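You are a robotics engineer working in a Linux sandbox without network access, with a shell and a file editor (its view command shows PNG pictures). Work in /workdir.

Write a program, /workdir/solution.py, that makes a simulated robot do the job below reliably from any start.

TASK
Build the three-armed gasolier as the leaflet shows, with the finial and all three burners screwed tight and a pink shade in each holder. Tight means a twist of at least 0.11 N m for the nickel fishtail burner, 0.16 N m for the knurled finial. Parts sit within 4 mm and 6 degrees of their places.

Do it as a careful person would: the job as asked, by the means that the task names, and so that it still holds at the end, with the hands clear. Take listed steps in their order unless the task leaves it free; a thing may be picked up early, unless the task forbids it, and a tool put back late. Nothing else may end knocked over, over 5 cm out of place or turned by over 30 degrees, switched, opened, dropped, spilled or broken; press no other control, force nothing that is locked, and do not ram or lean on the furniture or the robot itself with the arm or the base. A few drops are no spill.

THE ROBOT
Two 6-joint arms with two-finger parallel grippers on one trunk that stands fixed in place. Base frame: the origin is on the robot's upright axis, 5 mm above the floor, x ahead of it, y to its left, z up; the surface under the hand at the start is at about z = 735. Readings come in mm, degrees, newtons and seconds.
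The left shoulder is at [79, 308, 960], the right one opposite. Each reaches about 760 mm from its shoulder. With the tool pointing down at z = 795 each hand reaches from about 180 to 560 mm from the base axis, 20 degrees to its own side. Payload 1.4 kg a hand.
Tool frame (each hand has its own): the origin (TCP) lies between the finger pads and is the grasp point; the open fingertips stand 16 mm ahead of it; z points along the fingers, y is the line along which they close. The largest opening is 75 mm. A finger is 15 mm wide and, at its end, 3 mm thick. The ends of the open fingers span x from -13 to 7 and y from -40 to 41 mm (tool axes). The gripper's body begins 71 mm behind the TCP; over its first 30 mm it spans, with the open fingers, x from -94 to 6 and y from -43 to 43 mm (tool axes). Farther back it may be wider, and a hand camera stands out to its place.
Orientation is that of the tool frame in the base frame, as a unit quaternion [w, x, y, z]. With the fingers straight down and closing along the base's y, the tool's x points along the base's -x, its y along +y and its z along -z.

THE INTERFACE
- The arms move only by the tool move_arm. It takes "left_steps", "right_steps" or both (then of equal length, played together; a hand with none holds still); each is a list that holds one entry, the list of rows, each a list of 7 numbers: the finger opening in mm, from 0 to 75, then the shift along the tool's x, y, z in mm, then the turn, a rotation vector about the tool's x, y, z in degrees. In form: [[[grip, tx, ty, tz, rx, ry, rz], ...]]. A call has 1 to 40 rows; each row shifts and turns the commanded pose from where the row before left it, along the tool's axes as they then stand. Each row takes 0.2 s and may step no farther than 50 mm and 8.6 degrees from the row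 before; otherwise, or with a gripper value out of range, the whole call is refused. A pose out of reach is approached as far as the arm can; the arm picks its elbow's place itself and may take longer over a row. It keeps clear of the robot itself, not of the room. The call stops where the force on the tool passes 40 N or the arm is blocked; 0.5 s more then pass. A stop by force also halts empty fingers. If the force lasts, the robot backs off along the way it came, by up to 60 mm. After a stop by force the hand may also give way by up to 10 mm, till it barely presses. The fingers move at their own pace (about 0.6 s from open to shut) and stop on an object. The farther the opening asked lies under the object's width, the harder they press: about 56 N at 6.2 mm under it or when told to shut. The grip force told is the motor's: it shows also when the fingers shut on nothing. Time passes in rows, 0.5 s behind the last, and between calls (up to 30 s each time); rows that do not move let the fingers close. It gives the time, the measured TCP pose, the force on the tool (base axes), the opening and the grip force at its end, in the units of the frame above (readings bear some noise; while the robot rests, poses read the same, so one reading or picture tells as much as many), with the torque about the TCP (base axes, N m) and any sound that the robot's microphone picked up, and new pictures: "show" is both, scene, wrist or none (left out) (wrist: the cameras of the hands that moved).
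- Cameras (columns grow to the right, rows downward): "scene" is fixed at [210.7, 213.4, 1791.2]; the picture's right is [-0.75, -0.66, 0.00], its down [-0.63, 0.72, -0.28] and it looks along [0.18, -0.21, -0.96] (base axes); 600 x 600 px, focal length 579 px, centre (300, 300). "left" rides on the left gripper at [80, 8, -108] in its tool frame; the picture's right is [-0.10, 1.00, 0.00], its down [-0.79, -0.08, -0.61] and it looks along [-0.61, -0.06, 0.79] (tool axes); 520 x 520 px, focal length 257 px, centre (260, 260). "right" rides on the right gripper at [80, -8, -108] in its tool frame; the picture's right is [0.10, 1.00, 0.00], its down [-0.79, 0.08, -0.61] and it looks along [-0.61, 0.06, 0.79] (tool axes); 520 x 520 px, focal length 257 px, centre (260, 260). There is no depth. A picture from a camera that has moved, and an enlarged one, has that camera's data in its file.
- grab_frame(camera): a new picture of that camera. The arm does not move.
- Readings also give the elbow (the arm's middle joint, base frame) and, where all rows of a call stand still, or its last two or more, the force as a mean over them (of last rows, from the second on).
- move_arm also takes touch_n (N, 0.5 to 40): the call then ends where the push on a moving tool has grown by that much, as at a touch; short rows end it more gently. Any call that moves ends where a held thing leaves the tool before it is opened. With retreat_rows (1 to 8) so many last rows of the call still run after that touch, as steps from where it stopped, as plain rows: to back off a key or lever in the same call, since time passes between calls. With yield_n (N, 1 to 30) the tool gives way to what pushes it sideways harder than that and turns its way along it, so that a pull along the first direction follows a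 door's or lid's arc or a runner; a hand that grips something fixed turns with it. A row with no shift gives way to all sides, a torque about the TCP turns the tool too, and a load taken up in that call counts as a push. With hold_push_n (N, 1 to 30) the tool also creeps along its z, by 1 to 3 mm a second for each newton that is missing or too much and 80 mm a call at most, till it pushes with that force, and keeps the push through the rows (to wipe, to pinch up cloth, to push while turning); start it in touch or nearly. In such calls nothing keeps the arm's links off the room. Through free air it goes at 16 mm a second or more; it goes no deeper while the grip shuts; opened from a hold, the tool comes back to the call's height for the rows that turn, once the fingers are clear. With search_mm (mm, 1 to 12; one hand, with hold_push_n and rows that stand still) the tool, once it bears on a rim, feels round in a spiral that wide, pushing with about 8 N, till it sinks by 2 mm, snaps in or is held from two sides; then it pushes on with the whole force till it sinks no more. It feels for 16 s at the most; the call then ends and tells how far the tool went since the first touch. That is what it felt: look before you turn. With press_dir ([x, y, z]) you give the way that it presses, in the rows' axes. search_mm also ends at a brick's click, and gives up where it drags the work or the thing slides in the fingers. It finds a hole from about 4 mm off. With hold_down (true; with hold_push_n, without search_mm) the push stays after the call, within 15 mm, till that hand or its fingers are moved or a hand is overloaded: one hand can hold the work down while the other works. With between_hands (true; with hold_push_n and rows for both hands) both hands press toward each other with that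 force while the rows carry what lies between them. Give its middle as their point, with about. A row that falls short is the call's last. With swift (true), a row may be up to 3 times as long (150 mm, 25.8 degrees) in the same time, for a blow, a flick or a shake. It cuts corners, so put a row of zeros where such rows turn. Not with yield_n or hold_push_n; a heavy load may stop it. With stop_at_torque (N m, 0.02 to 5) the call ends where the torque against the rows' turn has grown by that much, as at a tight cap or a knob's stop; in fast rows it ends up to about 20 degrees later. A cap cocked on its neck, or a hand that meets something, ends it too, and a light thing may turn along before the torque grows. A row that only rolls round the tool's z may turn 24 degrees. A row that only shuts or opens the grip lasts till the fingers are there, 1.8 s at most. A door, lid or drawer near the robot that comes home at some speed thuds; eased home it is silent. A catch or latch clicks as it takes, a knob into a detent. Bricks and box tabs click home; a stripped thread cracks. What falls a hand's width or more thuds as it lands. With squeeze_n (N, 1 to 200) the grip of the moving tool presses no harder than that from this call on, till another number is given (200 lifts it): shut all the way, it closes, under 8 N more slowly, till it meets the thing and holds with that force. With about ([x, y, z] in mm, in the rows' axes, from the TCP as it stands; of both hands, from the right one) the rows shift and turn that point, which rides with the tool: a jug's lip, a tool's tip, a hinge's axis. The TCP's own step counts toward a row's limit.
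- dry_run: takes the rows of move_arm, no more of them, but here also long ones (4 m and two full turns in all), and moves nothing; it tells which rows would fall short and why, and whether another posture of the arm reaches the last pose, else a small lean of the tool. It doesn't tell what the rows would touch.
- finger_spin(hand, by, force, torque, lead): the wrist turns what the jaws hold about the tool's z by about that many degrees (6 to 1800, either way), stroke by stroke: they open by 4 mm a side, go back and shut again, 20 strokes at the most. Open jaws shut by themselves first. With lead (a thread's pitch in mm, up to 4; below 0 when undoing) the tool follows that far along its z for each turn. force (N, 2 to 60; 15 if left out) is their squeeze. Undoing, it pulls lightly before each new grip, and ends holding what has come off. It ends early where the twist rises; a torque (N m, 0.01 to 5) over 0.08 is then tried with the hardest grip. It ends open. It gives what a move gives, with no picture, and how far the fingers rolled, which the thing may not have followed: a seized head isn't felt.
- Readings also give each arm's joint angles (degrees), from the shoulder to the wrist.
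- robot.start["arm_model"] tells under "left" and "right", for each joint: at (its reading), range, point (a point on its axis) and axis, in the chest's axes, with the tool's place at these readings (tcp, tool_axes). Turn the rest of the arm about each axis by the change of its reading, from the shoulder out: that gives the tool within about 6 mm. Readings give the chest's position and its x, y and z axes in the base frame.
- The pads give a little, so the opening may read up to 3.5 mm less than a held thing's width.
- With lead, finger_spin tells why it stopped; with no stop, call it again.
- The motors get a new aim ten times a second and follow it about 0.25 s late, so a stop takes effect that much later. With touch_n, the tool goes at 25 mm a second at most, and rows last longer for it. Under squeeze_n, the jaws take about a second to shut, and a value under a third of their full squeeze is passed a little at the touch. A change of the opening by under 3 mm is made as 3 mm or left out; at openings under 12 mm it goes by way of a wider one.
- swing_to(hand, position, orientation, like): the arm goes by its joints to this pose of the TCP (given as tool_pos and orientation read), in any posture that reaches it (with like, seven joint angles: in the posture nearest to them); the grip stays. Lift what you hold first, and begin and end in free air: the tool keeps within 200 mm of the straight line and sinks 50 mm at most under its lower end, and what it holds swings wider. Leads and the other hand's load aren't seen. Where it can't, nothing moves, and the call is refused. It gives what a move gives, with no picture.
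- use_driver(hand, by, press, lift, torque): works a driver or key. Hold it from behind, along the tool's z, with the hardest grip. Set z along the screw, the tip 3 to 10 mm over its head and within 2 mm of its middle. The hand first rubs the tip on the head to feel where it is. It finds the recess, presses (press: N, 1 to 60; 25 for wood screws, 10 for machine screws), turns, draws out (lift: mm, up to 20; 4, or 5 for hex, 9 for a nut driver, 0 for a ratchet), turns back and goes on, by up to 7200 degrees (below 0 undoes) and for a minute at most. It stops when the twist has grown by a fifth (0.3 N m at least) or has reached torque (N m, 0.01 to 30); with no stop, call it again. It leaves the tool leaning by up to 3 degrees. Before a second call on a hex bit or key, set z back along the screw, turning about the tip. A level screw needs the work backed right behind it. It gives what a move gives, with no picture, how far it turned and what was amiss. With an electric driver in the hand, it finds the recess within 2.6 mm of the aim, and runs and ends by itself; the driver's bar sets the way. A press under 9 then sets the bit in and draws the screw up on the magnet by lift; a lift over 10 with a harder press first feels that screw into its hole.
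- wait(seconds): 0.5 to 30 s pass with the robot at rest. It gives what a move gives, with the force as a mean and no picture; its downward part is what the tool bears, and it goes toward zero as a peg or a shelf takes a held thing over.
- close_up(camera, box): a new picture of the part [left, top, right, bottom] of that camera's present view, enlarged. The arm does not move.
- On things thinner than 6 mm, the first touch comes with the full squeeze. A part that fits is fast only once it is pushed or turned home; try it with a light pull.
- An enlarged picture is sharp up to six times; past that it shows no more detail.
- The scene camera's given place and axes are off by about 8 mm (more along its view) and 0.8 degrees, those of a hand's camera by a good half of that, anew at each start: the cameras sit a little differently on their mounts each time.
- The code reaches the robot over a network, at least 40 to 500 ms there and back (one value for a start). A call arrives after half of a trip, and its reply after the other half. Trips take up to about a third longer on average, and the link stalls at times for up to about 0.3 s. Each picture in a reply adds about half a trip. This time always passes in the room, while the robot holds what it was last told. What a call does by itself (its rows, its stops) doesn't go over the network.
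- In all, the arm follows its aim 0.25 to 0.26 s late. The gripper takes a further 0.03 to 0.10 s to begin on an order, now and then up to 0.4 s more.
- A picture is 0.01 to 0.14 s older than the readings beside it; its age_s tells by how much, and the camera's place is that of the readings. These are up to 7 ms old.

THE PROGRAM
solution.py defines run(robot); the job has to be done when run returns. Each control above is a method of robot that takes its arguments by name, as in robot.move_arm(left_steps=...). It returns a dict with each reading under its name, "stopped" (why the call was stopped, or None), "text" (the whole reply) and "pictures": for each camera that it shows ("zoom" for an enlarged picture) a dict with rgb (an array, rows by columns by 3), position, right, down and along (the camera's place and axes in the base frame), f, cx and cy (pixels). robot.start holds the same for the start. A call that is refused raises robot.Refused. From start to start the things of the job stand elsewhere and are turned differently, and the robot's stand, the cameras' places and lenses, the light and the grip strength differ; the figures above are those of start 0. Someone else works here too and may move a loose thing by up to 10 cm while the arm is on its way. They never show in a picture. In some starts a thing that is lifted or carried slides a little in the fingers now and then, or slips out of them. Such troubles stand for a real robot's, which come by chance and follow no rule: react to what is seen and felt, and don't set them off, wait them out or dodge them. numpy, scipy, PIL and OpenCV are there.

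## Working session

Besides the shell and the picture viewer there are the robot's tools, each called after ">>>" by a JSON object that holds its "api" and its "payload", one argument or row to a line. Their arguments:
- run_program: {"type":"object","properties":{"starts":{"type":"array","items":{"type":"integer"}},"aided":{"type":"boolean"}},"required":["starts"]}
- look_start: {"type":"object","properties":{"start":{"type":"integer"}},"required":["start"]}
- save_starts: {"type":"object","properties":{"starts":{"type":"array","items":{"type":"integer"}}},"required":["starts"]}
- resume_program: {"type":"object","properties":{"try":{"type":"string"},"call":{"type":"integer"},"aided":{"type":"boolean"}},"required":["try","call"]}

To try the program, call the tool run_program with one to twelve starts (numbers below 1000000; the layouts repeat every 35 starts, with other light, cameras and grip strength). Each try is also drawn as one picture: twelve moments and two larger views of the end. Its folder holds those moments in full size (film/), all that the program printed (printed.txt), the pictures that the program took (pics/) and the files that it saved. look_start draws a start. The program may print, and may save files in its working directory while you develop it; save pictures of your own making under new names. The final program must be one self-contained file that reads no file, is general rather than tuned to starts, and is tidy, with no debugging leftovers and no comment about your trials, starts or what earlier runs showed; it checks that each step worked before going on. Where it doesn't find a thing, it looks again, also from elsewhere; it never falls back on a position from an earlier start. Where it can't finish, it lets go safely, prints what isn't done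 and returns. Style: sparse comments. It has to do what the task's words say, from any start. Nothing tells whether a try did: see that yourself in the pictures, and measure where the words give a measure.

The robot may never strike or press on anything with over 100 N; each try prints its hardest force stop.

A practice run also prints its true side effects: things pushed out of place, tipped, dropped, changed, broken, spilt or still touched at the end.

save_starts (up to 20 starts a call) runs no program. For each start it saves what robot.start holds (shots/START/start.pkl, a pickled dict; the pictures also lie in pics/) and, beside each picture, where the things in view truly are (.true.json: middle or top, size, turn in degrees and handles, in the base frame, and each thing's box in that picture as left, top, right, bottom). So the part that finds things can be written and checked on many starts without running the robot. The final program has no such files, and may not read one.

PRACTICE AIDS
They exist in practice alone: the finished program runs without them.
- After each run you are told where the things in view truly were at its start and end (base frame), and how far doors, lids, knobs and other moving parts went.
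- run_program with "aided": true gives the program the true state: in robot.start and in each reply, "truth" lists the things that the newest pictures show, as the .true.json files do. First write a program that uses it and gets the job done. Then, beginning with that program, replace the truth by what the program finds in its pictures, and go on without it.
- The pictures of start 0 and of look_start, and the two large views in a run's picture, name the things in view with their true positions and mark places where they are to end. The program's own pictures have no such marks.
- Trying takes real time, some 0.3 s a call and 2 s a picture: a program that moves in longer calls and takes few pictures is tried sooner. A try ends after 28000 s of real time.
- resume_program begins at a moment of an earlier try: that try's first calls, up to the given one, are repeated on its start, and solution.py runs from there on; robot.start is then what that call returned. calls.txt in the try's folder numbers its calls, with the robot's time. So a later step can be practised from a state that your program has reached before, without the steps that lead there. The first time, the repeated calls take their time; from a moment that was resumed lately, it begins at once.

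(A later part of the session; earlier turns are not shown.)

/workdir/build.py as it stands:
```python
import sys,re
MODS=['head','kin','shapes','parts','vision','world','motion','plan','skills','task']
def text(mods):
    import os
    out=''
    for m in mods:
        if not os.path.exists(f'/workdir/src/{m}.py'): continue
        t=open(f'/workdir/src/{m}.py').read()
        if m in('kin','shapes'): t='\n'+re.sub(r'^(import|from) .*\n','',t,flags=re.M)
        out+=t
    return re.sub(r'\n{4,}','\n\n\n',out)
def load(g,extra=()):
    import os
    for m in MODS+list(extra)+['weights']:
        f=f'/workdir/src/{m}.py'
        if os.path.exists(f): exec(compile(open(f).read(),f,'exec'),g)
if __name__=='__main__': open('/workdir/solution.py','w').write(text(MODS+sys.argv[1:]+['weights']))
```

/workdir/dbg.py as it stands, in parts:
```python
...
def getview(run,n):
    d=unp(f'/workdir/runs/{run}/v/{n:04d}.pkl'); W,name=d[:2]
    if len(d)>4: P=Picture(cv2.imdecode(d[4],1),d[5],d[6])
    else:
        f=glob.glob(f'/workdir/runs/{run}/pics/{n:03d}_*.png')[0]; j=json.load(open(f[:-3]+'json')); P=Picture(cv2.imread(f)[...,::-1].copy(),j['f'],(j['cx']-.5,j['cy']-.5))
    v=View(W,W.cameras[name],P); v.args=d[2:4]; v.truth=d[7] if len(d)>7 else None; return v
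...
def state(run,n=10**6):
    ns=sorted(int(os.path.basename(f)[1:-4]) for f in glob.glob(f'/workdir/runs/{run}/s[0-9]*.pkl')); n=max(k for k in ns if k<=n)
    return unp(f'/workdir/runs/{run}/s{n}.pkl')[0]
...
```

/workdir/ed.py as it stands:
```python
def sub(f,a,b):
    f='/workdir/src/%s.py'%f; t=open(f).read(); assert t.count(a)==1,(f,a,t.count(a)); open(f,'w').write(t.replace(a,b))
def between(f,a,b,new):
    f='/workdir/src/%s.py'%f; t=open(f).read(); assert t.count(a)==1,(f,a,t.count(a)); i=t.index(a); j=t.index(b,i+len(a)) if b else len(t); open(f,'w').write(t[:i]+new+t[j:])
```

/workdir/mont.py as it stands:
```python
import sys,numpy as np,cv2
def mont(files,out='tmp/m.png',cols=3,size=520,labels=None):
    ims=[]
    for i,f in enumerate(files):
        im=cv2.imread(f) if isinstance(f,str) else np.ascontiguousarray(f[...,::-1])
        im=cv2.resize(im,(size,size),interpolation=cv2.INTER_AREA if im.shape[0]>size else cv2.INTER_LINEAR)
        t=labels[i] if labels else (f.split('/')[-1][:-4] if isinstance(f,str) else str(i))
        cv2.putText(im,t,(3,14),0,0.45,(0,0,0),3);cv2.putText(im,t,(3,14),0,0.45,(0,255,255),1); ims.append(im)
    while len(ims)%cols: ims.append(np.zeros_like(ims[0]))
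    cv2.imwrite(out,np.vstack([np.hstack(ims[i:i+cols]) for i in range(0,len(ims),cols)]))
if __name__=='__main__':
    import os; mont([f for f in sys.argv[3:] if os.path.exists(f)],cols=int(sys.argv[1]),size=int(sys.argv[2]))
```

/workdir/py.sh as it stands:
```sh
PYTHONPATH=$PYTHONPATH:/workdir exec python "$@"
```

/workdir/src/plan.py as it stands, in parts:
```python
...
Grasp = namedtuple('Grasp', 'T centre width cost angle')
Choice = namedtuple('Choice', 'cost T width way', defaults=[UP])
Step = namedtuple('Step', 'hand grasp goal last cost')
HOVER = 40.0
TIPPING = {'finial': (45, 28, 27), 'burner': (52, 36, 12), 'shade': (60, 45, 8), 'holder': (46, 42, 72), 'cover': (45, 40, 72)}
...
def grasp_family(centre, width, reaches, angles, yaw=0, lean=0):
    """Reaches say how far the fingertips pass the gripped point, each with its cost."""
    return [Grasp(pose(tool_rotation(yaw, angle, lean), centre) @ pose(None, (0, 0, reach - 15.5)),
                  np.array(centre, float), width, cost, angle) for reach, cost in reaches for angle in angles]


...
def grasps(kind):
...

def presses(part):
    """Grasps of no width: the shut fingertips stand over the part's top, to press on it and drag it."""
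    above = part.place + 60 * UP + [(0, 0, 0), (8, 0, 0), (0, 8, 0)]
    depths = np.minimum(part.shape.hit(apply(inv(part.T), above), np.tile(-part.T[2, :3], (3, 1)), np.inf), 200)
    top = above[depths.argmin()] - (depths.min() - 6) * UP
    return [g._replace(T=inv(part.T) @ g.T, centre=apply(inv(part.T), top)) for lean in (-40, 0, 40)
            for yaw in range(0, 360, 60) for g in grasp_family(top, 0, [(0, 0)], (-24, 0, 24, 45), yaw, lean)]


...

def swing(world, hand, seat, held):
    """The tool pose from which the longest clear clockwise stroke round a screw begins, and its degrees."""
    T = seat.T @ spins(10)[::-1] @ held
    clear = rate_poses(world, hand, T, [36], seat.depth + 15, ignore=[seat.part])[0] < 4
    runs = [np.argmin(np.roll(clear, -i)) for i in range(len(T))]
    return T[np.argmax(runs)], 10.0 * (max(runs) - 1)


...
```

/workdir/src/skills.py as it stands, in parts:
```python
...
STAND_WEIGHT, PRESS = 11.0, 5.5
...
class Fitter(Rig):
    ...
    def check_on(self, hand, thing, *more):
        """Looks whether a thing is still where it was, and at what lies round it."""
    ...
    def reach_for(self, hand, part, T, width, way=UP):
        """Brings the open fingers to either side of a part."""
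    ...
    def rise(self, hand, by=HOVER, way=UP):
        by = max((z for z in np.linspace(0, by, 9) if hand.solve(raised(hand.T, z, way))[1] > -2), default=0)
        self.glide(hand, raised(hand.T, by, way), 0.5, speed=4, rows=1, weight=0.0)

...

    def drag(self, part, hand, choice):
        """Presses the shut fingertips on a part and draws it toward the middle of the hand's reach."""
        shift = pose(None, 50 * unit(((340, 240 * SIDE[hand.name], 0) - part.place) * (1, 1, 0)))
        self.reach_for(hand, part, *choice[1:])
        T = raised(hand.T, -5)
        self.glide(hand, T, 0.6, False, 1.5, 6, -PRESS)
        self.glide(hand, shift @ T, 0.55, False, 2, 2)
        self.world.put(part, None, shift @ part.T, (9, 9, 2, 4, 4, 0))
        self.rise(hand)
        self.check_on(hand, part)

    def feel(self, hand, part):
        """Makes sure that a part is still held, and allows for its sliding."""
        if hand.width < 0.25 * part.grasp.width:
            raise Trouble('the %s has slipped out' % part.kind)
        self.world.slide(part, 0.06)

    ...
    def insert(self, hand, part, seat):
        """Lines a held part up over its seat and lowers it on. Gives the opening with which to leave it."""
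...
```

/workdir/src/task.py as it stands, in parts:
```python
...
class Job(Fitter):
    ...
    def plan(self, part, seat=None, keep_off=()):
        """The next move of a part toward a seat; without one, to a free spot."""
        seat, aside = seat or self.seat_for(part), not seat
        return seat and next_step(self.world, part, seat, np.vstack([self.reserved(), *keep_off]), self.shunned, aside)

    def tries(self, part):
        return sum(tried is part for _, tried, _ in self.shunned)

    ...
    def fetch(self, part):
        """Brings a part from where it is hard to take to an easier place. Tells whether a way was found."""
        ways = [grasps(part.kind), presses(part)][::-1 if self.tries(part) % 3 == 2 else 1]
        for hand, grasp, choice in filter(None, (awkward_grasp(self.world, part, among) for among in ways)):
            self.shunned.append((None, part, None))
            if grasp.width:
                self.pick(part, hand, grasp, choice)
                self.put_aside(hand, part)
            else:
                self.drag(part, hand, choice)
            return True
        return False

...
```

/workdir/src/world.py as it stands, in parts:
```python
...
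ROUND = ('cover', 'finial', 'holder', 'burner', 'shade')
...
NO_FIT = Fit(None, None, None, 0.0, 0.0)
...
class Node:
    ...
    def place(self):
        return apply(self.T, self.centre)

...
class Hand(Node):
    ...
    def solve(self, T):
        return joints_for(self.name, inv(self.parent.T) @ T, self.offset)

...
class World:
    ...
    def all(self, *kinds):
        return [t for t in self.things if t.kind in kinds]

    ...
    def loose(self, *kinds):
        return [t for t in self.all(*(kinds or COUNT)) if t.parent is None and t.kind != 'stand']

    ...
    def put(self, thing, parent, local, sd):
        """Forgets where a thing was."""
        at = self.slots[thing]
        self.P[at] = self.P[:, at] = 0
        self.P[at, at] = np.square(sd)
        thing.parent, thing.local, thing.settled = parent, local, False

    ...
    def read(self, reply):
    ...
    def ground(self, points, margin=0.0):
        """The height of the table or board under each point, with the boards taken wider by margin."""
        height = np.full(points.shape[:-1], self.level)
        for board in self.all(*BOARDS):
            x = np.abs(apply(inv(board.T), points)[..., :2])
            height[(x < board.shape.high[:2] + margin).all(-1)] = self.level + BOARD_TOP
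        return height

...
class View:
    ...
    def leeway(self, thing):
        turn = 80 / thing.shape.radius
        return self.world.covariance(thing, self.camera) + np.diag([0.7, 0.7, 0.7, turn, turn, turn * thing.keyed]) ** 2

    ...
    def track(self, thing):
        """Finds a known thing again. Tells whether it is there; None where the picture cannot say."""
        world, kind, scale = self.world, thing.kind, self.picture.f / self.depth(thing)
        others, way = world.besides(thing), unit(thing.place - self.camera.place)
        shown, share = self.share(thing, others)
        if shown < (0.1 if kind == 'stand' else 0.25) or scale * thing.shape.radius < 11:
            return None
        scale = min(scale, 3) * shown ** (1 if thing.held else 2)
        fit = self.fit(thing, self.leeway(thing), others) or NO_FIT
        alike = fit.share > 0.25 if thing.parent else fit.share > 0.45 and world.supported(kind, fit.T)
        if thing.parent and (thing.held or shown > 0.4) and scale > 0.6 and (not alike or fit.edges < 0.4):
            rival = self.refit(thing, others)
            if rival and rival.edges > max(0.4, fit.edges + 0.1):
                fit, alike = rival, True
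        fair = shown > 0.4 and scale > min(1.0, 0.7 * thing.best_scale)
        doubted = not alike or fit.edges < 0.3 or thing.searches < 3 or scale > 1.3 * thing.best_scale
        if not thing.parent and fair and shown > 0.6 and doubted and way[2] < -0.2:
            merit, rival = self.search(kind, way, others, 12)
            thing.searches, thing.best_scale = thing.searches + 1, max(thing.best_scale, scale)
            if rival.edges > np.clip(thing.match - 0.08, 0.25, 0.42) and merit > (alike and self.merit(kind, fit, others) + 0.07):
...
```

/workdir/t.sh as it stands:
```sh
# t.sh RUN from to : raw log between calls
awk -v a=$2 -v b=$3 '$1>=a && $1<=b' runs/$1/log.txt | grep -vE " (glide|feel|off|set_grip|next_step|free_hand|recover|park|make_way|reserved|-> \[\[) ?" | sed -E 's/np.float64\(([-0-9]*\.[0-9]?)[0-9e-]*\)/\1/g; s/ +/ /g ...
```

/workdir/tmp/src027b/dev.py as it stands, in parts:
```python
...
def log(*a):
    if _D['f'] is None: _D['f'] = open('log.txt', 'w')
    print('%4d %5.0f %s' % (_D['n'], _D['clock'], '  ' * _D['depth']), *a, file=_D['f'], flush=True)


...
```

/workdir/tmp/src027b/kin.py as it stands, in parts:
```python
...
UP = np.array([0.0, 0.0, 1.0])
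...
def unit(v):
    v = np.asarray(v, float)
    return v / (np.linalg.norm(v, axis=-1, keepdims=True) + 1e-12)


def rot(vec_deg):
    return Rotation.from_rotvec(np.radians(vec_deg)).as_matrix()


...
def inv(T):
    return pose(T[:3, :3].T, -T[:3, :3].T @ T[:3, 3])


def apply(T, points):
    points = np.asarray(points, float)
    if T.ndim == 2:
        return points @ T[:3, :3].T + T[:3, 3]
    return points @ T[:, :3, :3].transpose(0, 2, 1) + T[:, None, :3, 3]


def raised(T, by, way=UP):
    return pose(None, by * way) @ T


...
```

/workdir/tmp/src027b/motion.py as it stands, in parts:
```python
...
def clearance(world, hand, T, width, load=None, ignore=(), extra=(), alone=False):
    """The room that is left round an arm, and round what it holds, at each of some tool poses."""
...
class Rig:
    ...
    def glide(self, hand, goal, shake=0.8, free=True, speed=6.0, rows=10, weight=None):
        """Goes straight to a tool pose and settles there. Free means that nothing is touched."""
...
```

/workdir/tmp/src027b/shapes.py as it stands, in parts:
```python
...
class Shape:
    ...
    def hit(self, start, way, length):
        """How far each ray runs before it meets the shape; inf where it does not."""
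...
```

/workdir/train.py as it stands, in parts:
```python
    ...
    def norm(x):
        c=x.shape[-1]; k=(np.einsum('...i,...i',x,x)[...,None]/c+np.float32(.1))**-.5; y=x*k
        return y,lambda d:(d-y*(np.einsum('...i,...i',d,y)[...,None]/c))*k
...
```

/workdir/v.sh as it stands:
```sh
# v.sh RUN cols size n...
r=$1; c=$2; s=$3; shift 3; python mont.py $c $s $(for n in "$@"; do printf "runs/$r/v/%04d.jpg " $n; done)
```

```bash
cd /workdir && python lay.py 2>&1 | tail -40; cat plantest.py
```

```text
0 15  sha~(620,-269|r561)
1 15  arm(627,500|r601) arm(234,365|d71) hol(641,-121|r608) bur~(574,-15|r588)
2 15  arm(632,523|r614) hol(607,-82|r589) sha~(613,83|r594)
3 15  hol(203,265|d40) fin~(145,451|d11)
4 15  hol(233,-39|d70) arm(217,200|d54)
5 15  sha~(665,129|r629)
6 15  arm(235,423|d72) sha(609,-174|r563)
7 15  arm(220,478|d69) hol(225,29|d62) arm(227,307|d64) hol(228,166|d65) sha(625,-127|r591) hol(217,-195|d54) bur~(235,-104|d72)
8 15  arm(185,494|d58) hol(201,96|d38) hol(201,-243|d38) arm(195,355|d32)
9 15  arm(654,458|r615) sha~(620,-208|r568)
10 15  sta(576,58|r570) sha(719,-259|r660) arm(625,205|r573) cov(766,320|r706)
11 15  cov(662,409|r612) bur~(640,-114|r609)
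12 15  arm(659,410|r609) sha(611,-174|r565) hol(652,-264|r593)
13 15  sha~(700,-204|r647) fin~(585,-8|r601)
14 15  arm(732,386|r677) hol(230,-353|d67)
15 15  arm(202,303|d39) hol(189,-80|d26) sha(226,-184|d63) bur~(182,101|d19)
16 15  hol(213,-204|d50)
17 15  arm(205,397|d42) sha(631,-143|r592)
18 15  cov(666,456|r626)
19 15  sha~(632,-164|r588)
20 15  hol(553,-1|r577) sha(688,-214|r634)
21 15  hol(581,8|r597) bur~(607,-178|r560)
22 15  arm(206,461|d48) arm(219,165|d56) bur~(202,-385|d39)
23 15  hol(209,274|d46)
24 15  fin~(600,506|r578)
25 15  hol(686,-62|r670) hol(658,91|r633) cov(565,598|r586) bur~(612,-26|r616) bur~(707,-127|r670)
26 15 
27 15  arm(218,411|d55) sha(603,-137|r567) bur~(204,-159|d41)
28 15  arm(670,511|r645)
29 15  sha(614,-147|r575) arm(686,427|r639) bur~(560,-37|r565)
30 15  arm(658,412|r608) sha(641,-167|r596)
31 15  hol(701,-74|r680) sha(690,-233|r634) bur~(651,106|r622)
32 15  hol(236,56|d73)
33 15 
34 15  hol(590,-100|r566) fin~(688,412|r638)
{'bronze hub cover', 'scroll arm', 'gasolier arm parts board', 'pierced glass holder', 'gasolier stand', 'pink tulip shade', 'nickel fishtail burner', 'gasolier glass parts board', 'knurled finial'}
"""offline planner test with teleporting arms: plantest.py LAYOUT.. (env MOVE=seed shuffles parts by up to 10 cm, V=1 verbose)"""
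from dbg import *
import dbg,lay
dbg.log=lambda *a:a[0]=='awkward' and os.environ.get('V') and print([(round(f,1),x.round(1)) for f,x in a[1]],file=sys.stderr); dbg.truth_of=lambda *a:None; dbg.save=lambda *a:None; dbg._D={'n':0}
FITS={int(f.split('start')[1].split('/')[0])%35:f for f in glob.glob('/workdir/runs/0[01]*/fit.pkl')}
Shape.__reduce__=lambda self:(dbg._ShapeOf,(next(k for k,v in SHAPES.items() if v is self),))
def objs_of(s):
    if s in FITS: return [o for o in pickle.load(open(FITS[s],'rb'))['objs'] if o[0]!='nipple']
    out=[]; rng=np.random.default_rng(s)
    for t in lay.layout(s):
        k=lay.kind_of(t); R=rot([0,0,t['yaw']]); c=np.array([0,0,SHAPES[k].high[2]/2])
        if k=='stand': R=rot([0,0,t['yaw']+90]); c[0]=10
        elif k in FIXTURES: R=rot([0,0,t['yaw']+90]); c[0]=96.5*(k=='leaflet')
        elif k=='arm': c[0]=44.25; R=R@rot([0,t['tilt'],0] if t['tilt']<20 else [t['tilt'],0,0])
        else: R=rot([0,0,rng.uniform(0,360)])@rot([0,t['tilt'],0])
        out.append((k,pose(R,t['centre']-R@c)))
    o=dict(out)
    if 'board' not in o:
        class R: start=pickle.load(open(f'shots/{s}/start.pkl','rb'))
        g=Job(R); g.wake(); o['board']=g.world.one('board').T; o['board'][2,3]=o['stand'][2,3]; out.append(('board',o['board']))
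    return out+[(k,o['board']@T) for k,T in pickle.load(open('tmp/fixtures.pkl','rb'))[s].items()]
class Fake(Job):
    def __init__(s,objs):
        W=s.world=World(); o=dict(objs); W.table.local=pose(None,(0,0,o['board'][2,3])); s.hands=list(W.hands.values()); s.out=''; s.n=0
        for h in s.hands: h.q=np.array([-20,6,100,73,90,-20.]); h.parent.local=np.eye(4); h.correct(np.zeros(12)); h.grip=75; h.parked=False; W.cameras[h.name]=Node(camera_mount(h.name),h)
        for k,T in objs:
            t=W.add(Thing(k,T),np.zeros(6)); t.belief=2; t.seen=10**9
            if k=='stand': W.things.append(Thing('nipple',np.eye(4),t))
        s.__dict__.update(seats=[],shunned=[],site=None,ready=False)
    def wake(s): pass
    def travel(s,h,goal,*a):
        try: super().travel(h,goal,*a)
        except Blocked: pickle.dump((s.world,h,goal),open('tmp/blk/%d.pkl'%len(os.listdir('tmp/blk')),'wb')); raise
    def aim_afresh(s,h): pass
    def take_stock(s): s.world.looks+=1
    def look(s,*a,**k): s.world.looks+=1
    inspect=look
    def check_on(s,*a): s.world.looks+=1; return True
    def play(s,h,joints,weight=None,**k):
        q=joints[-1]; h.q=q-h.error(q); h.q=q-h.error(h.q); h.correct(np.zeros(12)); h.parked=False
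        if h.grip or not s.world.held(h): h.width=h.grip
    def glide(s,h,T,*a,**k):
        q,m=h.solve(T)
        if m<-3: raise Trouble('out of reach')
        s.play(h,[q])
    def set_grip(s,h,w,**k): h.grip=w; h.width=min(w,75) or s.gw
    def take(s,h,p,g,c): s.gw=g.width; super().take(h,p,g,c)
    def insert(s,h,p,seat):
        c=s.carry(h,p,seat.T,seat.clear+25,seat); s.glide(h,s.tool_for(p,seat.T)); return c.width
    def verify(s,seat): return True
    def move(s,p,step,seat=None):
        s.n+=1; s.out+=' '+p.kind[0]+('*' if not seat else '')+('~' if p.T[2,2]<.7 else '')+step.hand.name[0].upper()+'%d'%step.grasp.angle+('' if step.last else '>')+('(%.0f)'%step.cost if step.cost>(9 if step.last else 15) else '')
        super().move(p,step,seat)
    def run_down(s,h,seat,g): s.out+='@%d/%d'%(g.angle,swing(s.world,h,seat,g.T)[1])
    def screw_tight(s,*a): pass
    def move_stand(s,site):
        st=s.world.one('stand'); s.out+=' STAND%.0f'%miss(st,site)[0]; s.reply={'left_wrist_force':0,'right_wrist_force':0}; super().move_stand(site); st.local=site
def shuffle(W,rng):
    for t in W.loose():
        if rng.random()<.3:
            for _ in range(20):
                a=rng.uniform(0,360); T=pose(None,rot([0,0,a])@[rng.uniform(40,100),0,0])@t.T; X=apply(T,t.shape.skin(5)); g=W.ground(X)
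                if g.min()==g.max()==W.ground(t.place[None])[0] and W.at_work(X).all() and all(u.shape.distance(apply(inv(u.T),X+3*UP)).min()>(2 if u.kind in BOARDS else 8) for u in W.things if u is not t): t.local=T; break
if __name__=='__main__':
  import io,contextlib,collections
  for s in map(int,sys.argv[1:]):
    g=Fake(objs_of(s)); t0=time.process_time(); f=io.StringIO()
    if os.environ.get('MOVE'): shuffle(g.world,np.random.default_rng(s+100*int(os.environ['MOVE'])))
    with contextlib.redirect_stdout(f):
        try: g.build(); res='ok'
        except Trouble as e: k=next(x.kind for x in g.seats if not x.done); res='FAIL %s'%[p.place[:2].round().tolist() for p in g.world.loose(k)]
    print(s,res,'n%d t%.0f'%(g.n,time.process_time()-t0),g.out if os.environ.get('V') else '',*['%dx%s'%(v,k[13:]) for k,v in collections.Counter(f.getvalue().split('\n')[:-1]).items()],flush=True)
```

```bash
cd /workdir && sh v.sh 027_start185 3 420 309 313 314 316 320 322 && cat > tmp/a.py <<'E'
from dbg import *
for n in (302,309,313,314,316,319,320,322,356,362):
    v=getview('027_start185',n)
    print(n,[ (t['centre'],t['tilt']) for t in v.truth if 'cover' in t['name']], [t.place for t in v.world.all('cover')])
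E
sh py.sh tmp/a.py
```

```text
302 [([766.0, 320.0, 740.0], 0)] [array([758.24, 324.88, 741.77])]
309 [([766.0, 320.0, 740.0], 0)] [array([757.88, 324.36, 743.08])]
313 [([763.0, 320.0, 740.0], 0)] [array([708.93, 314.54, 743.08])]
314 [([763.0, 320.0, 740.0], 0)] [array([708.93, 314.54, 743.08])]
316 [([763.0, 320.0, 740.0], 0)] [array([708.93, 314.54, 743.08])]
319 [([763.0, 320.0, 740.0], 0)] [array([708.93, 314.54, 743.08])]
320 [([763.0, 320.0, 740.0], 0)] [array([708.93, 314.54, 743.08])]
322 [([763.0, 320.0, 740.0], 0)] [array([708.93, 314.54, 743.08])]
356 [([763.0, 320.0, 740.0], 0)] []
362 [([763.0, 320.0, 740.0], 0)] [array([754.21, 324.74, 742.27])]
```

View /workdir/tmp/m.png

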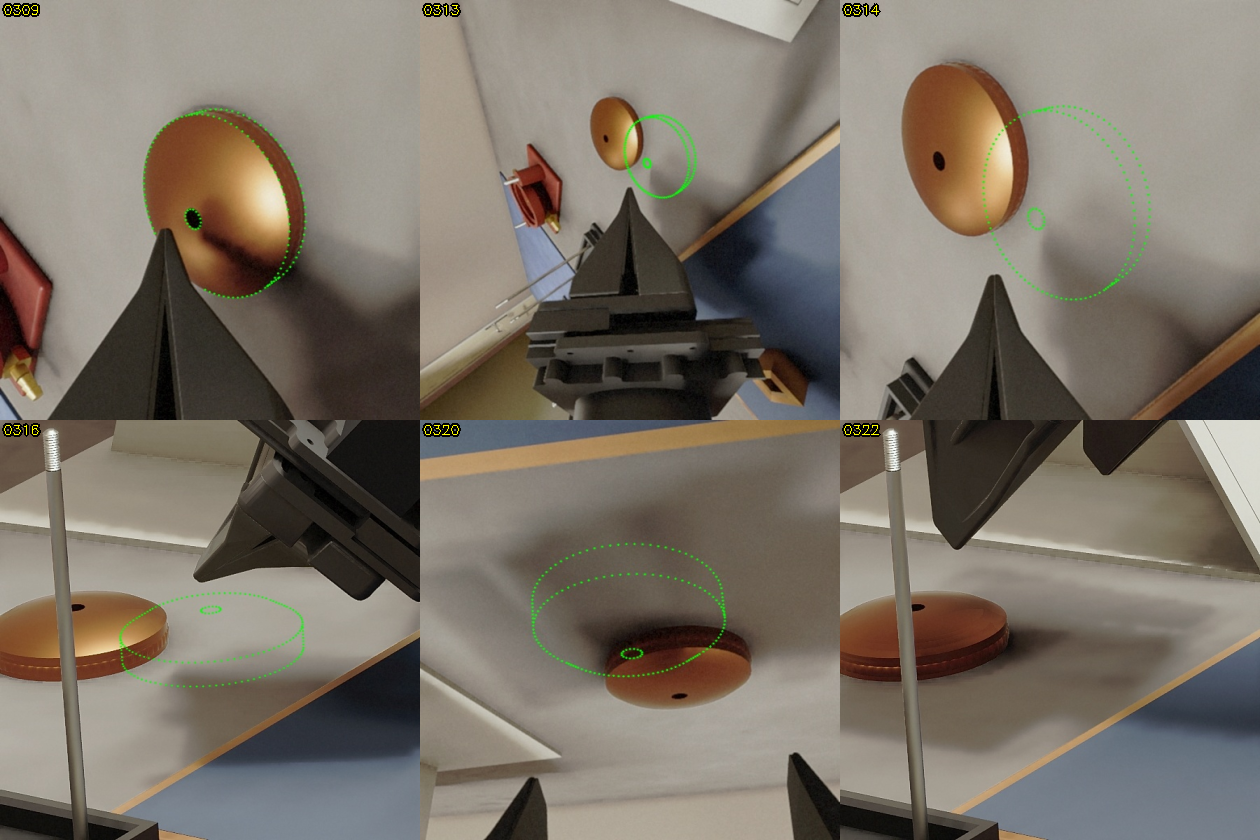

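```bash
cd /workdir && grep -nE "fetch|awkward|drag" runs/027_start190/log.txt | sed -E 's/np.float64\(([-0-9]*\.[0-9]?)[0-9e-]*\)/\1/g; s/ +/ /g' | cut -c1-200 | head -20; ls runs/027_start190/s*.pkl | tr '\n' ' '; cat dbg.py
```

```text
39: 16 11 fetch holder[184. -82. 748.]
40: 16 11 awkward [(2.1, array([ 0.2, 0. , -0.4, -0.5, -0.2, 0.1, 0.2, -0. ])), (1.4, array([ 0.3, 0.1, -0.3, 1. , -0.1, -0. , 0.2, -0. ]))]
108: 42 104 fetch burner[181. 99. 744.]
109: 42 104 awkward [(45.4, array([ 0. , -0.1, 0.4, 0.7, -0.4, -1. , 0.5, -0.4])), (46.5, array([ 0. , 0. , 0.3, 0.7, -0.5, 0.8, 0.3, -0.4]))]
110: 42 104 awkward [(2.9, array([ 0.3, -0.1, -0.1, -0.1, 0.9, -0.8, 0.1, 0. ])), (3.9, array([ 0.3, -0.1, 0.5, -0.6, 0.8, 0.8, 0.1, -0.1]))]
111: 42 104 drag burner[181. 99. 744.] left (1.62 [186.6 89.3 770.4]/46 0 [0.3 0. 1. ])
911: 447 1092 fetch burner[166. 79. 746.]
912: 447 1092 awkward [(90.0, array([ 0.1, 0.5, 0.2, 0.6, -0.1, -0.8, 0.6, -1. ])), (179.2, array([ 0.8, -0.9, 0.5, 0.5, 0.7, 0.2, 0.3, 0.1]))]
913: 447 1092 awkward [(32.7, array([-0.4, -0.1, -0.3, 1. , -0.5, -0.8, 0.3, -1. ])), (55.5, array([ 0.6, -0.2, 0.4, -0.6, 0.5, -0.5, 0.4, 0.4]))]
1675: 842 1966 fetch burner[161. 76. 745.]
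1676: 842 1966 awkward [(82.4, array([-0.9, 0.9, 0.6, 1. , -0.6, -1. , 0.6, -1. ])), (150.8, array([ 0. , 0.8, -0.6, 0.9, -0.8, 0.9, 0.5, -0.5]))]
1677: 842 1966 awkward [(61.2, array([ 0.4, 0.6, 0. , 0.4, 0.6, 0.6, 1. , -1. ])), (84.4, array([ 0.6, -0.5, 0.3, -0.4, 0.6, -0.9, 0.5, 0.3]))]
1685: 842 1966 fetch burner[161. 76. 745.]
1686: 842 1966 awkward [(82.4, array([-0.9, 0.9, 0.6, 1. , -0.6, -1. , 0.6, -1. ])), (150.8, array([ 0. , 0.8, -0.6, 0.9, -0.8, 0.9, 0.5, -0.5]))]
1687: 842 1966 awkward [(61.2, array([ 0.4, 0.6, 0. , 0.4, 0.6, 0.6, 1. , -1. ])), (84.4, array([ 0.6, -0.5, 0.3, -0.4, 0.6, -0.9, 0.5, 0.3]))]
1695: 842 1966 fetch burner[161. 76. 745.]
1696: 842 1966 awkward [(82.4, array([-0.9, 0.9, 0.6, 1. , -0.6, -1. , 0.6, -1. ])), (150.8, array([ 0. , 0.8, -0.6, 0.9, -0.8, 0.9, 0.5, -0.5]))]
1697: 842 1966 awkward [(61.2, array([ 0.4, 0.6, 0. , 0.4, 0.6, 0.6, 1. , -1. ])), (84.4, array([ 0.6, -0.5, 0.3, -0.4, 0.6, -0.9, 0.5, 0.3]))]
1705: 842 1966 fetch burner[161. 76. 745.]
1706: 842 1966 awkward [(82.4, array([-0.9, 0.9, 0.6, 1. , -0.6, -1. , 0.6, -1. ])), (150.8, array([ 0. , 0.8, -0.6, 0.9, -0.8, 0.9, 0.5, -0.5]))]
runs/027_start190/s113.pkl runs/027_start190/s150.pkl runs/027_start190/s16.pkl runs/027_start190/s188.pkl runs/027_start190/s224.pkl runs/027_start190/s258.pkl runs/027_start190/s352.pkl runs/027_start190/s387.pkl runs/027_start190/s416.pkl runs/027_start190/s42.pkl runs/027_start190/s447.pkl runs/027_start190/s479.pkl runs/027_start190/s546.pkl runs/027_start190/s56.pkl runs/027_start190/s578.pkl runs/027_start190/s595.pkl runs/027_start190/s612.pkl runs/027_start190/s632.pkl runs/027_start190/s637.pkl runs/027_start190/s713.pkl runs/027_start190/s775.pkl runs/027_start190/s79.pkl runs/027_start190/s842.pkl runs/027_start190/s907.pkl import os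,sys,pickle,time,json,glob; os.environ['OPENBLAS_NUM_THREADS']='1'
sys.path.insert(0,'/workdir')
import build; build.load(globals()); np.set_printoptions(precision=2,suppress=True,linewidth=200); cv2.setNumThreads(0)
from mont import mont
def _ShapeOf(k): return SHAPES[k]
class U(pickle.Unpickler):
    def find_class(s,m,n): return globals()[n] if m.startswith('<') else super().find_class(m,n)
def unp(f): return U(open(f,'rb')).load()
def getview(run,n):
    d=unp(f'/workdir/runs/{run}/v/{n:04d}.pkl'); W,name=d[:2]
    if len(d)>4: P=Picture(cv2.imdecode(d[4],1),d[5],d[6])
    else:
        f=glob.glob(f'/workdir/runs/{run}/pics/{n:03d}_*.png')[0]; j=json.load(open(f[:-3]+'json')); P=Picture(cv2.imread(f)[...,::-1].copy(),j['f'],(j['cx']-.5,j['cy']-.5))
    v=View(W,W.cameras[name],P); v.args=d[2:4]; v.truth=d[7] if len(d)>7 else None; return v
def draw(view):
    im=(255*(view.picture.rgb/255)**.7).astype('u1'); W=view.world
    for t in W.things:
        e=view.edges(t,[o for o in W.things if o is not t],500)
        for u in view.picture.pixels(apply(inv(view.camera.T)@t.T,e[:,:3])): cv2.circle(im,tuple(np.round(u*16).astype(int)),10,(0,255,0) if t.seen==W.looks else (255,0,0) if t.missed==W.looks else (0,255,255),-1,cv2.LINE_AA,4)
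    return im
COL=np.array([(0,0,0),(150,80,0),(255,255,0),(0,255,0),(255,128,0),(0,255,255),(0,0,255),(255,0,255),(60,60,120),(200,200,200)],'f4')
def masks(view,depth):
    L=view.picture.at(NET_SCALE*depth); return cv2.resize((L.cells[:10].transpose(1,2,0)@COL).astype('u1'),view.picture.rgb.shape[:2])
def spy(cls,*names):
    for n in names:
        def g(*a,_f=getattr(cls,n),_n=n,**k):
            r=_f(*a,**k); b=lambda x:getattr(x,'kind',None) or ('e%.2f s%.2f %s %.0f'%(x.edges,x.share,x.T[:3,3].round(1),np.degrees(np.arccos(min(1,x.T[2,2])))) if isinstance(x,Fit) else tuple(map(b,x)) if isinstance(x,tuple) else x)
            print('  ',_n,b(a[1]),'->',b(r)); return r
        setattr(cls,n,g)
def crop(v,t,poses=(),size=500,k=1.25):
    P=v.picture; X=apply(inv(v.camera.T),t.place); c=P.pixels(X); r=k*t.shape.radius*P.f/X[2]; s=size/2/r
    im=cv2.warpAffine((255*(P.rgb/255)**.7).astype('u1'),np.array([[s,0,size/2-s*c[0]],[0,s,size/2-s*c[1]]]),(size,size),flags=cv2.INTER_CUBIC)
    for T,col in zip(poses,[(0,255,0),(255,0,0),(0,128,255)]):
        tt=copy(t); tt.local,tt.parent=T,None
        e=v.edges(tt,[o for o in v.world.things if o is not t],700)
        for u in (P.pixels(apply(inv(v.camera.T)@T,e[:,:3]))-c)*s+size/2: cv2.circle(im,tuple(np.round(u*16).astype(int)),14,col,-1,cv2.LINE_AA,4)
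    return im
def show(ims,cols):
    ims=list(ims)+[0*ims[0]]*(-len(ims)%cols); cv2.imwrite('/workdir/tmp/m.png',np.vstack([np.hstack(ims[i:i+cols]) for i in range(0,len(ims),cols)])[...,::-1])
def state(run,n=10**6):
    ns=sorted(int(os.path.basename(f)[1:-4]) for f in glob.glob(f'/workdir/runs/{run}/s[0-9]*.pkl')); n=max(k for k in ns if k<=n)
    return unp(f'/workdir/runs/{run}/s{n}.pkl')[0]
def topview(W,extra=(),k=.7):
    im=np.full((int(900*k),int(1400*k),3),255,'u1'); px=lambda X:np.round(np.c_[800-X[:,1],850-X[:,0]]*k).astype('i4')
    for sh,T,col in [(s,W.room,(200,200,200)) for s in FURNITURE]+[(t.shape,t.T,(190,200,230) if t.kind in BOARDS else tuple(map(int,.8*COL[CLASSES.index(t.kind.replace('nipple','stand'))]))) for t in W.things]+[(RACK_SOCKETS,W.one('rack').T,(120,80,0))]:
        for so in sh.solids: cv2.fillConvexPoly(im,cv2.convexHull(px(apply(T,Shape([so]).corners))),col)
    cv2.polylines(im,[cv2.convexHull(px(PLATE.corners))],True,(0,0,0))
    for h,T in [(h,h.T) for h in W.hands.values()]+list(extra):
        c,r=h.gripper(h.width); b,rb=h.balls(h.solve(T)[0])
        for u,q in zip(px(np.vstack([apply(T,c),b])),np.r_[r,rb]): cv2.circle(im,tuple(u),int(q*k),(90,90,90))
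    return im
```

```bash
cd /workdir && cat > tmp/e.py <<'E'
from ed import *
between('plan','def presses(part):','def swing(world','''def hooks(part, way):
    """Grasps of no width: the shut fingertips stand behind a part, in it or on it, to drag it along a way."""
    corners = apply(part.T, part.shape.corners)
    length, found = ((part.place - corners) @ way).max(), []
    for back, cost in ((length + 9, 0), (0.8 * length, 8), (0.2 * length, 16 * (part.kind != 'holder'))):
        above = np.r_[(part.place - back * way)[:2], corners[:, 2].min() + 100]
        depth = min(part.shape.hit(apply(inv(part.T), above[None]), -part.T[None, 2, :3], np.inf)[0], 100)
        tips = above - (depth - HOOK_HOVER) * UP
        found += [g._replace(T=inv(part.T) @ g.T, centre=apply(inv(part.T), tips)) for lean in (-50, -25, 0, 25, 50)
                  for yaw in range(0, 360, 60) for g in grasp_family(tips, 0, [(0, cost)], (-24, 0, 24, 45), yaw, lean)]
    return found


def awkward_grasp(world, part, among):
    """For a part at the edge of reach: a hand, a grasp that may be askew and off the middle, and a slanting way out."""
    table = [np.array(column) for column in zip(*among)]
    opening = lambda width: width and min(width + 10 + 14 * (width < 40), 75)

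    def unpack(x):
        G, centres, widths, costs, _ = (column[((x[0] + 1) / 2.001 * len(among)).astype(int)] for column in table)
        skew, aside = np.minimum(500 / (widths + 1), 25), x[1] * np.where(widths > 40, 0.25 * widths, 1.5)
        spin = rot(np.outer(x[5] * 200 * (part.kind in ROUND) * (widths > 0), UP))
        R = G[:, :3, :3] @ rot(np.column_stack([x[2] * skew, x[3] * 12, x[4] * skew])) @ G[:, :3, :3].transpose(0, 2, 1)
        R = rot((x[6] * 1.8 * skew)[:, None] * (part.T[2, :3] @ spin)) @ R
        G[:, :3, 3] -= centres
        G[:, :3], centres[:, 0] = R @ G[:, :3], centres[:, 0] + aside
        G[:, :3, 3] += centres
        T = G.copy()
        T[:, :3] = spin @ G[:, :3]
        return G, centres, widths, costs / 2 + (3, 2, 0, 2, 0, 3) @ x[1:7] ** 2, part.T @ T, unit(np.insert(2.5 * x[7:].T, 2, 1, 1))

    def cost(x, hand):
        _, _, widths, costs, T, ways = unpack(x)
        out = np.repeat(T[:, None], 3, 1)
        out[..., :3, 3] += ways[:, None] * [[0], [0.4 * HOVER], [HOVER]]
        gap = hand.solve(out)[1] + 1
        for width in set(widths):
            same = widths == width
            room = clearance(world, hand, out[same].reshape(-1, 4, 4), opening(width), alone=True)
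            gap[same] = np.minimum(gap[same], room.reshape(-1, 3))
        return costs + 8 / (np.maximum(gap.min(1), 0) + 1) - ways[:, 2] + (20 - 5 * np.minimum(gap, 0).sum(1)) * (gap.min(1) < 0)

    found = {hand: differential_evolution(cost, [(-1, 1)] * 9, [hand], maxiter=80, popsize=50, seed=world.looks,
                                          polish=False, updating='deferred', vectorized=True)
             for hand in world.hands.values() if np.linalg.norm((hand.parent.place - part.place)[:2]) < 780}
    hand = min(found, key=lambda hand: found[hand].fun, default=None)
    log('awkward', [(r.fun, r.x) for r in found.values()])
    if not hand or found[hand].fun > 25:
        return None
    G, centre, width, own, T, way = (column[0] for column in unpack(found[hand].x[:, None]))
    return hand, Grasp(G, centre, width, own, np.degrees(np.arctan2(G[0, 2], -G[2, 2]))), Choice(own, T, opening(width), way)


''')
sub('plan','HOVER = 40.0','HOVER, HOOK_HOVER = 40.0, 8.0')
E
cat ed.py; sh py.sh tmp/e.py; grep -n "def swing" -B4 src/plan.py | head; cat > tmp/a.py <<'E'
from dbg import *
import dbg
dbg.log=lambda *a: print([(round(f,1),x.round(1).tolist()) for f,x in a[1]])
for run,n,kind,p in (('027_start190',42,'burner',(181,99)),('027_start185',297,'cover',(758,325))):
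    g=state(run,n); W=g.world; part=min(W.loose(kind),key=lambda t:np.linalg.norm(t.place[:2]-p)); print(part.T[:3,2])
    way=unit(((340,240*np.sign(part.place[1]),0)-part.place)*(1,1,0))
    for seed in range(2):
      W.looks+=1
      for among in (grasps(kind),hooks(part,way)):
        t0=time.time(); r=awkward_grasp(W,part,among); print('%.0fs'%(time.time()-t0), r and (r[0].name,r[1].width,r[1].cost,r[2].T[:3,3]-part.place,r[2].T[:3,2],r[2].T[:3,1],r[2].width,r[2].way))
E
sh py.sh tmp/a.py
```

```text
def sub(f,a,b):
    f='/workdir/src/%s.py'%f; t=open(f).read(); assert t.count(a)==1,(f,a,t.count(a)); open(f,'w').write(t.replace(a,b))
def between(f,a,b,new):
    f='/workdir/src/%s.py'%f; t=open(f).read(); assert t.count(a)==1,(f,a,t.count(a)); i=t.index(a); j=t.index(b,i+len(a)) if b else len(t); open(f,'w').write(t[:i]+new+t[j:])
164-    G, centre, width, own, T, way = (column[0] for column in unpack(found[hand].x[:, None]))
165-    return hand, Grasp(G, centre, width, own, np.degrees(np.arctan2(G[0, 2], -G[2, 2]))), Choice(own, T, opening(width), way)
166-
167-
168:def swing(world, hand, seat, held):
[-0.64  0.76  0.  ]
[(np.float64(56.9), [0.0, 0.3, -0.2, 0.6, -0.4, 0.9, 0.2, 0.5, -0.7]), (np.float64(57.0), [0.0, 0.3, -0.5, 0.5, -0.3, -0.9, 0.3, 0.6, -0.8])]
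18s None
[(np.float64(5.0), [-0.1, -0.1, 0.3, 1.0, 0.2, -0.0, -0.2, 0.2, -0.0]), (np.float64(10.6), [0.8, -0.3, -0.1, -0.7, -0.3, 0.0, -0.2, 0.6, -0.2])]
18s ('left', np.int64(0), np.float64(4.381344515905801), array([  3.84, -11.01,  25.3 ]), array([-0.63,  0.37, -0.68]), array([ 0.78,  0.3 , -0.56]), np.int64(0), array([ 0.5 , -0.03,  0.87]))
[(np.float64(65.2), [-0.9, 1.0, 0.4, 0.7, -0.3, -1.0, 0.1, 0.6, -0.8]), (np.float64(57.0), [0.0, -0.0, -0.2, 0.5, 0.1, -0.9, 0.4, 0.6, -0.9])]
17s None
[(np.float64(5.0), [-0.2, 0.0, -0.4, 0.9, -0.1, -0.4, -0.2, 0.2, -0.1]), (np.float64(12.3), [0.8, -0.1, 0.0, 1.0, 0.5, 0.1, 0.9, 0.2, -0.4])]
18s ('left', np.int64(0), np.float64(4.4033497953461636), array([  4.72, -10.44,  24.48]), array([-0.69,  0.33, -0.64]), array([ 0.72,  0.22, -0.66]), np.int64(0), array([ 0.43, -0.23,  0.87]))
[0.02 0.   1.  ]
[(np.float64(68.4), [0.7, -1.0, -0.1, -0.0, 0.2, 0.0, -0.1, -0.3, -0.0])]
7s None
[(np.float64(4.6), [-0.3, -0.1, 0.1, -0.8, 0.2, -0.9, 0.0, 0.0, -0.1])]
7s ('left', np.int64(0), np.float64(4.109536952093995), array([10.27,  1.81, 21.  ]), array([ 0.8 ,  0.18, -0.58]), array([-0.53, -0.25, -0.81]), np.int64(0), array([ 0.11, -0.26,  0.96]))
[(np.float64(68.7), [0.7, -1.0, 0.0, -0.0, 0.3, 0.0, -0.2, -0.5, 0.0])]
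7s None
[(np.float64(4.5), [-0.3, 0.0, 0.1, -1.0, 0.1, 0.9, -0.0, -0.0, -0.1])]
7s ('left', np.int64(0), np.float64(4.054766629727934), array([10.61,  1.78, 21.19]), array([ 0.79,  0.18, -0.59]), array([-0.54, -0.26, -0.8 ]), np.int64(0), array([-0.04, -0.15,  0.99]))
```

```bash
cd /workdir && cat > tmp/e.py <<'E'
from ed import *
old=open('tmp/src027b/plan.py').read()
between('plan','def awkward_grasp(','def swing(world',old[old.index('def awkward_grasp('):old.index('def swing(world')])
between('skills','    def drag(self','    def feel(self','''    def drag(self, part, hand, choice, way):
        """Draws a part along the table with the shut fingertips, pressing if they stand on it."""
        world = self.world
        self.reach_for(hand, part, *choice[1:])
        tips = apply(hand.T, [(0, 0, 15.5)])
        on_top = tips[0, 2] > world.ground(tips)[0] + HOOK_HOVER + 6
        T = raised(hand.T, -HOOK_HOVER if on_top else -HOOK_HOVER / 2)
        lane = clearance(world, hand, np.array([raised(hand.T, mm, way) for mm in range(10, 65, 5)]), 0, ignore=[part])
        far = 5 + 5 * np.cumprod(lane > 1).sum()
        self.glide(hand, T, 0.5, False, 1.5, 6, -PRESS * on_top)
        self.glide(hand, raised(T, far, way), 0.5, False, 2, 2)
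        world.put(part, None, raised(part.T, far - 5, way), (9, 9, 2, 4, 4, 0))
        self.rise(hand)
        self.check_on(hand, part)

''')
sub('task','''        ways = [grasps(part.kind), presses(part)][::-1 if self.tries(part) % 3 == 2 else 1]
        for hand, grasp, choice in filter(None, (awkward_grasp(self.world, part, among) for among in ways)):''','''        inward = unit(((340, np.copysign(240, part.place[1]), 0) - part.place) * (1, 1, 0))
        ways = [grasps(part.kind), hooks(part, inward)][::-1 if self.tries(part) % 3 == 2 else 1]
        for hand, grasp, choice in filter(None, (awkward_grasp(self.world, part, among) for among in ways)):''')
sub('task','self.drag(part, hand, choice)','self.drag(part, hand, choice, inward)')
sub('world','''        fit = self.fit(thing, self.leeway(thing), others) or NO_FIT
''','''        fit = self.fit(thing, self.leeway(thing), others)
        if not fit or np.linalg.norm(np.cross(way, apply(fit.T, thing.centre) - thing.place)) > 25:
            fit = NO_FIT
''')
E
sh py.sh tmp/e.py; grep -n "def raised" -A4 src/*.py | head; cat tmp/label.txt
```

```text
src/kin.py:45:def raised(T, by, way=UP):
src/kin.py-46-    return pose(None, by * way) @ T
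src/kin.py-47-
src/kin.py-48-
src/kin.py-49-def wrap(a):
027_start200 796 670 [2795.  224. 7255.    0.]
027_start190 455 358 [1724.  120. 3646.    0.]
027_start178 501 389 [2191.  165. 3157.    0.]
```

```bash
cd /workdir && sh t.sh 027_start188 915 1075 140 | grep -vE "travel|reach_for|take |pick |carry|face|rise|-> True|let_go|check_on" | head -170
```

```text
916  right x2.3 0.3s sta arm hol hol sha sha
916  miss [0.3 5.7 0.2] [0.4 0.2 0.3 0.3 0.3 1.6]
916  settle right [333.3 89.4 913.3]/21
919  peck [ 1.4 -10.8 1 ] [2.4, 4.4, 3.0]
920  home [ 0.7 -0.6 0.2] [0.2, 1.6, 1.3]
920  -> 75.00
922  verify shade[335 91 854]
923  right x3.0 0.3s sta hol hol fin sha
923  SEATED shade [ 0.5 -0.1 0.4] True <329 89 892 y-87 t1>
923  -> (right g(120,57,0.0) [331.5 -43.5 761.7]/76 False 12.11)
923  move shade[ 699 -186 774] (right g(120,57,0.0) [331.5 -43.5 761.7]/76 False 12.11) shade[508 154 854]
925  right x1.0 0.7s sha(17)
926  right x2.3 0.4s sha
927  left x6.1 0.5s sha(7)
928  scene x8.5 0.6s arm hol bur sha(12)
931  right x2.2 0.7s
931  TROUBLE the shade has moved
932  -> (right g(120,57,0.0) [331.4 -43.5 761.7]/76 False 14.63)
932  move shade[ 701 -191 773] (right g(120,57,0.0) [331.4 -43.5 761.7]/76 False 14.63) shade[508 155 855]
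934  right x1.0 0.9s sha+new
935  right x2.3 0.6s sha(18)
936  left x6.1 0.1s sha sha(2)
937  scene x8.5 0.5s arm hol bur sha(9)
937  TROUBLE no room to grip the shade
937  unblock shade[ 705 -199 771]
937  -> False
937  fetch shade[ 705 -199 771]
937  awkward [(0.2, array([-0.7, -0 , -0 , -0.4, 0 , -0.2, -0 , 0 ]))]
937  drag shade[ 705 -199 771] right (0.01 [ 697.3 -205.2 819.4]/39 0 [-0 0 1])
939  right x1.2 0.6s sha(7)
940  right x2.9 0.1s sha
941  left x6.1 0.5s sha(3) sha
942  scene x8.5 0.2s arm hol bur sha(4)
942  -> False
942  TROUBLE the shade has moved
943  -> (right g(135,57,0.0) [ 366.2 -262.7 770.8]/76 False 17.42)
943  unblock shade[ 707 -207 769]
943  -> False
943  move shade[ 707 -207 769] (right g(135,57,0.0) [ 366.2 -262.7 770.8]/76 False 17.42) shade[508 155 855]
945  right x1.0 0.3s sha(2) sha(2)
946  right x2.2 0.1s sha sha
947  left x6.1 0.5s sha
948  scene x8.5 0.2s arm hol bur sha
951  right x2.2 0.1s sha
953  right x2.2 0.2s sha
956  right x2.2 0.2s sha sha-
957  left x6.1 0.1s sha gone:shade
958  scene x8.5 0.2s arm hol bur sha
958  set_down right shade[ 702 -206 799] [ 366.2 -262.7 770.8]/76
959  -> (1.83 [ 390 -284.7 783.9]/60 75.00 [0 0 1])
960  right x1.0 0.2s sha
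961  right x2.3 0.1s sha
967  right x1.0 0.7s sha(2)
968  right x2.2 0.4s sha
968  -> (right g(50,57,0.0) [507.9 155.4 854.6]/1 True 6.97)
968  unblock shade[ 388 -287 780]
968  -> False
968  fetch shade[ 388 -287 780]
968  awkward [(0.3, array([-0.1, 0.1, -0 , 0 , -0 , 0.1, -0 , -0 ])), (0.2, array([-0.2, -0 , -0 , 0.9, -0 , 0.1, -0 , 0 ]))]
970  right x1.0 0.7s sha
971  right x2.6 0.1s sha
974  right x2.2 0.1s sha
976  right x2.2 0.1s sha
979  right x2.2 0.1s sha
979  put_aside right shade[ 385 -289 816]
979  set_down right shade[ 385 -289 816] [328.2 -19.3 761.8]/76
980  -> (0.34 [363.6 -19.3 777.3]/14 75.00 [0 0 1])
981  right x1.0 0.5s sta arm hol bur sha(2)
982  right x2.2 0.1s sha
983  scene x8.5 0.3s sta hol arm hol sha sha
989  right x1.0 0.9s sta arm hol bur sha(11)
990  right x2.7 0.4s sha
991  scene x8.5 0.7s sta hol arm hol sha sha
991  -> False
991  take_stock
992  scene x3.8 0.1s
993  scene x5.1 0.5s sta arm hol hol arm hol sha sha
994  scene x4.0 0.5s sta arm hol bur hol arm hol sha sha
995  scene x3.3 0.4s sta hol sha
996  scene x6.1 0.3s arm hol bur hol sha
997  left x1.6 0.2s sta
998  left x2.3 0.6s sta arm cov bur hol fin sha
999  left x2.2 0.7s sta arm cov bur hol fin sha
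1000  right x1.0 0.5s sta arm hol bur sha
1000  -> (left g(70,57,0.0) [507 154.8 854.3]/1 True 6.26)
1000  unblock shade[369 -12 769]
1000  -> False
1000  move shade[369 -12 769] (left g(70,57,0.0) [507 154.8 854.3]/1 True 6.26) shade[507 155 854]
1003  left x1.1 0.2s sta sha
1004  left x2.9 0.1s sha
1005  right x6.0 0.1s sha
1006  scene x8.5 0.3s sta hol arm hol sha sha sha
1009  left x2.2 0.1s sha
1011  left x2.2 0.1s sha
1014  left x2.2 0.1s sha
1015  right x5.8 0.1s sta sha
1015  insert left shade[368 -11 804] shade[507 155 854]
1016  -> (1.63 [504.4 160.1 895 ]/70 75.00 [0 0 1])
1017  left x1.0 0.3s hol bur sha(4)
1018  right x4.0 0.5s sta arm cov hol bur fin sha
1019  scene x6.9 0.4s sta arm hol bur hol sha sha
1022  left x1.0 0.4s arm hol bur sha
1023  right x4.5 0.4s sta arm cov hol fin sha
1024  scene x7.7 0.3s sta arm hol hol sha sha
1024  miss [1.4 6.5 2.7] [1.7 0.4 0.8 0.5 1.6 4.1]
1026  left x1.1 0.3s arm hol sha
1027  right x4.6 0.4s sta arm cov hol fin sha
1028  scene x7.9 0.3s sta arm hol hol sha sha
1028  miss [2.4 2.6 2.1] [0.3 0.2 0.2 0.3 0.4 4.2]
1030  left x1.0 0.4s arm hol sha
1031  right x4.6 0.3s sta arm cov hol fin sha
1032  scene x7.8 0.3s sta arm hol hol sha sha
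1032  miss [1.2 4.8 0.3] [0.3 0.2 0.1 0.2 0.3 4.2]
1032  settle left [503.2 161.9 914.3]/70
1039  peck [ 1.6 -10.1 1.1] [-0.5, -1.0, 0.7]
1040  home [1.4 0.2 0.5] [0.5, 0.3, 1.4]
1040  -> 75.00
1042  verify shade[507 154 854]
1043  left x1.2 0.3s hol sha(2)
1044  right x5.2 0.2s sta arm cov hol fin sha
1045  scene x8.5 0.3s sta arm hol hol sha sha
1047  left x1.6 0.4s hol bur sha
1048  right x5.2 0.3s sta arm cov hol fin sha
1049  scene x8.5 0.3s sta arm hol hol sha sha
1051  left x1.6 0.4s hol bur sha
1052  right x2.1 0.3s sta arm hol sha
1053  scene x8.5 0.3s sta arm hol hol sha sha
1053  SEATED shade [3.4 0.3 0.6] True <502 153 894 y140 t0>
1053  lose shade[510 152 889]
1053  -> False
1053  take_stock
1054  scene x3.8 0.1s
1055  scene x3.9 0.9s sta arm hol hol arm hol sha sha sha(407)
1056  scene x5.4 0.7s sta arm hol bur- hol sha sha(4)
1057  scene x5.4 0.4s sta hol arm hol sha sha
1058  left x1.7 0.7s hol- bur sha-
1059  left x2.0 0.6s gone:shade
1060  right x1.6 0.1s
1061  right x1.6 0.7s sta hol- bur-
1062  right x2.5 0.1s
1065  right x1.4 0.1s
1066  right x1.1 0.2s
1067  right x1.2 0.1s
1070  left x1.4 0.5s
1071  left x1.4 0.5s sha
1072  left x2.2 0.1s
1074  left x1.6 0.7s cov bur hol fin sha
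1075  left x1.2 0.7s cov bur hol fin sha
```

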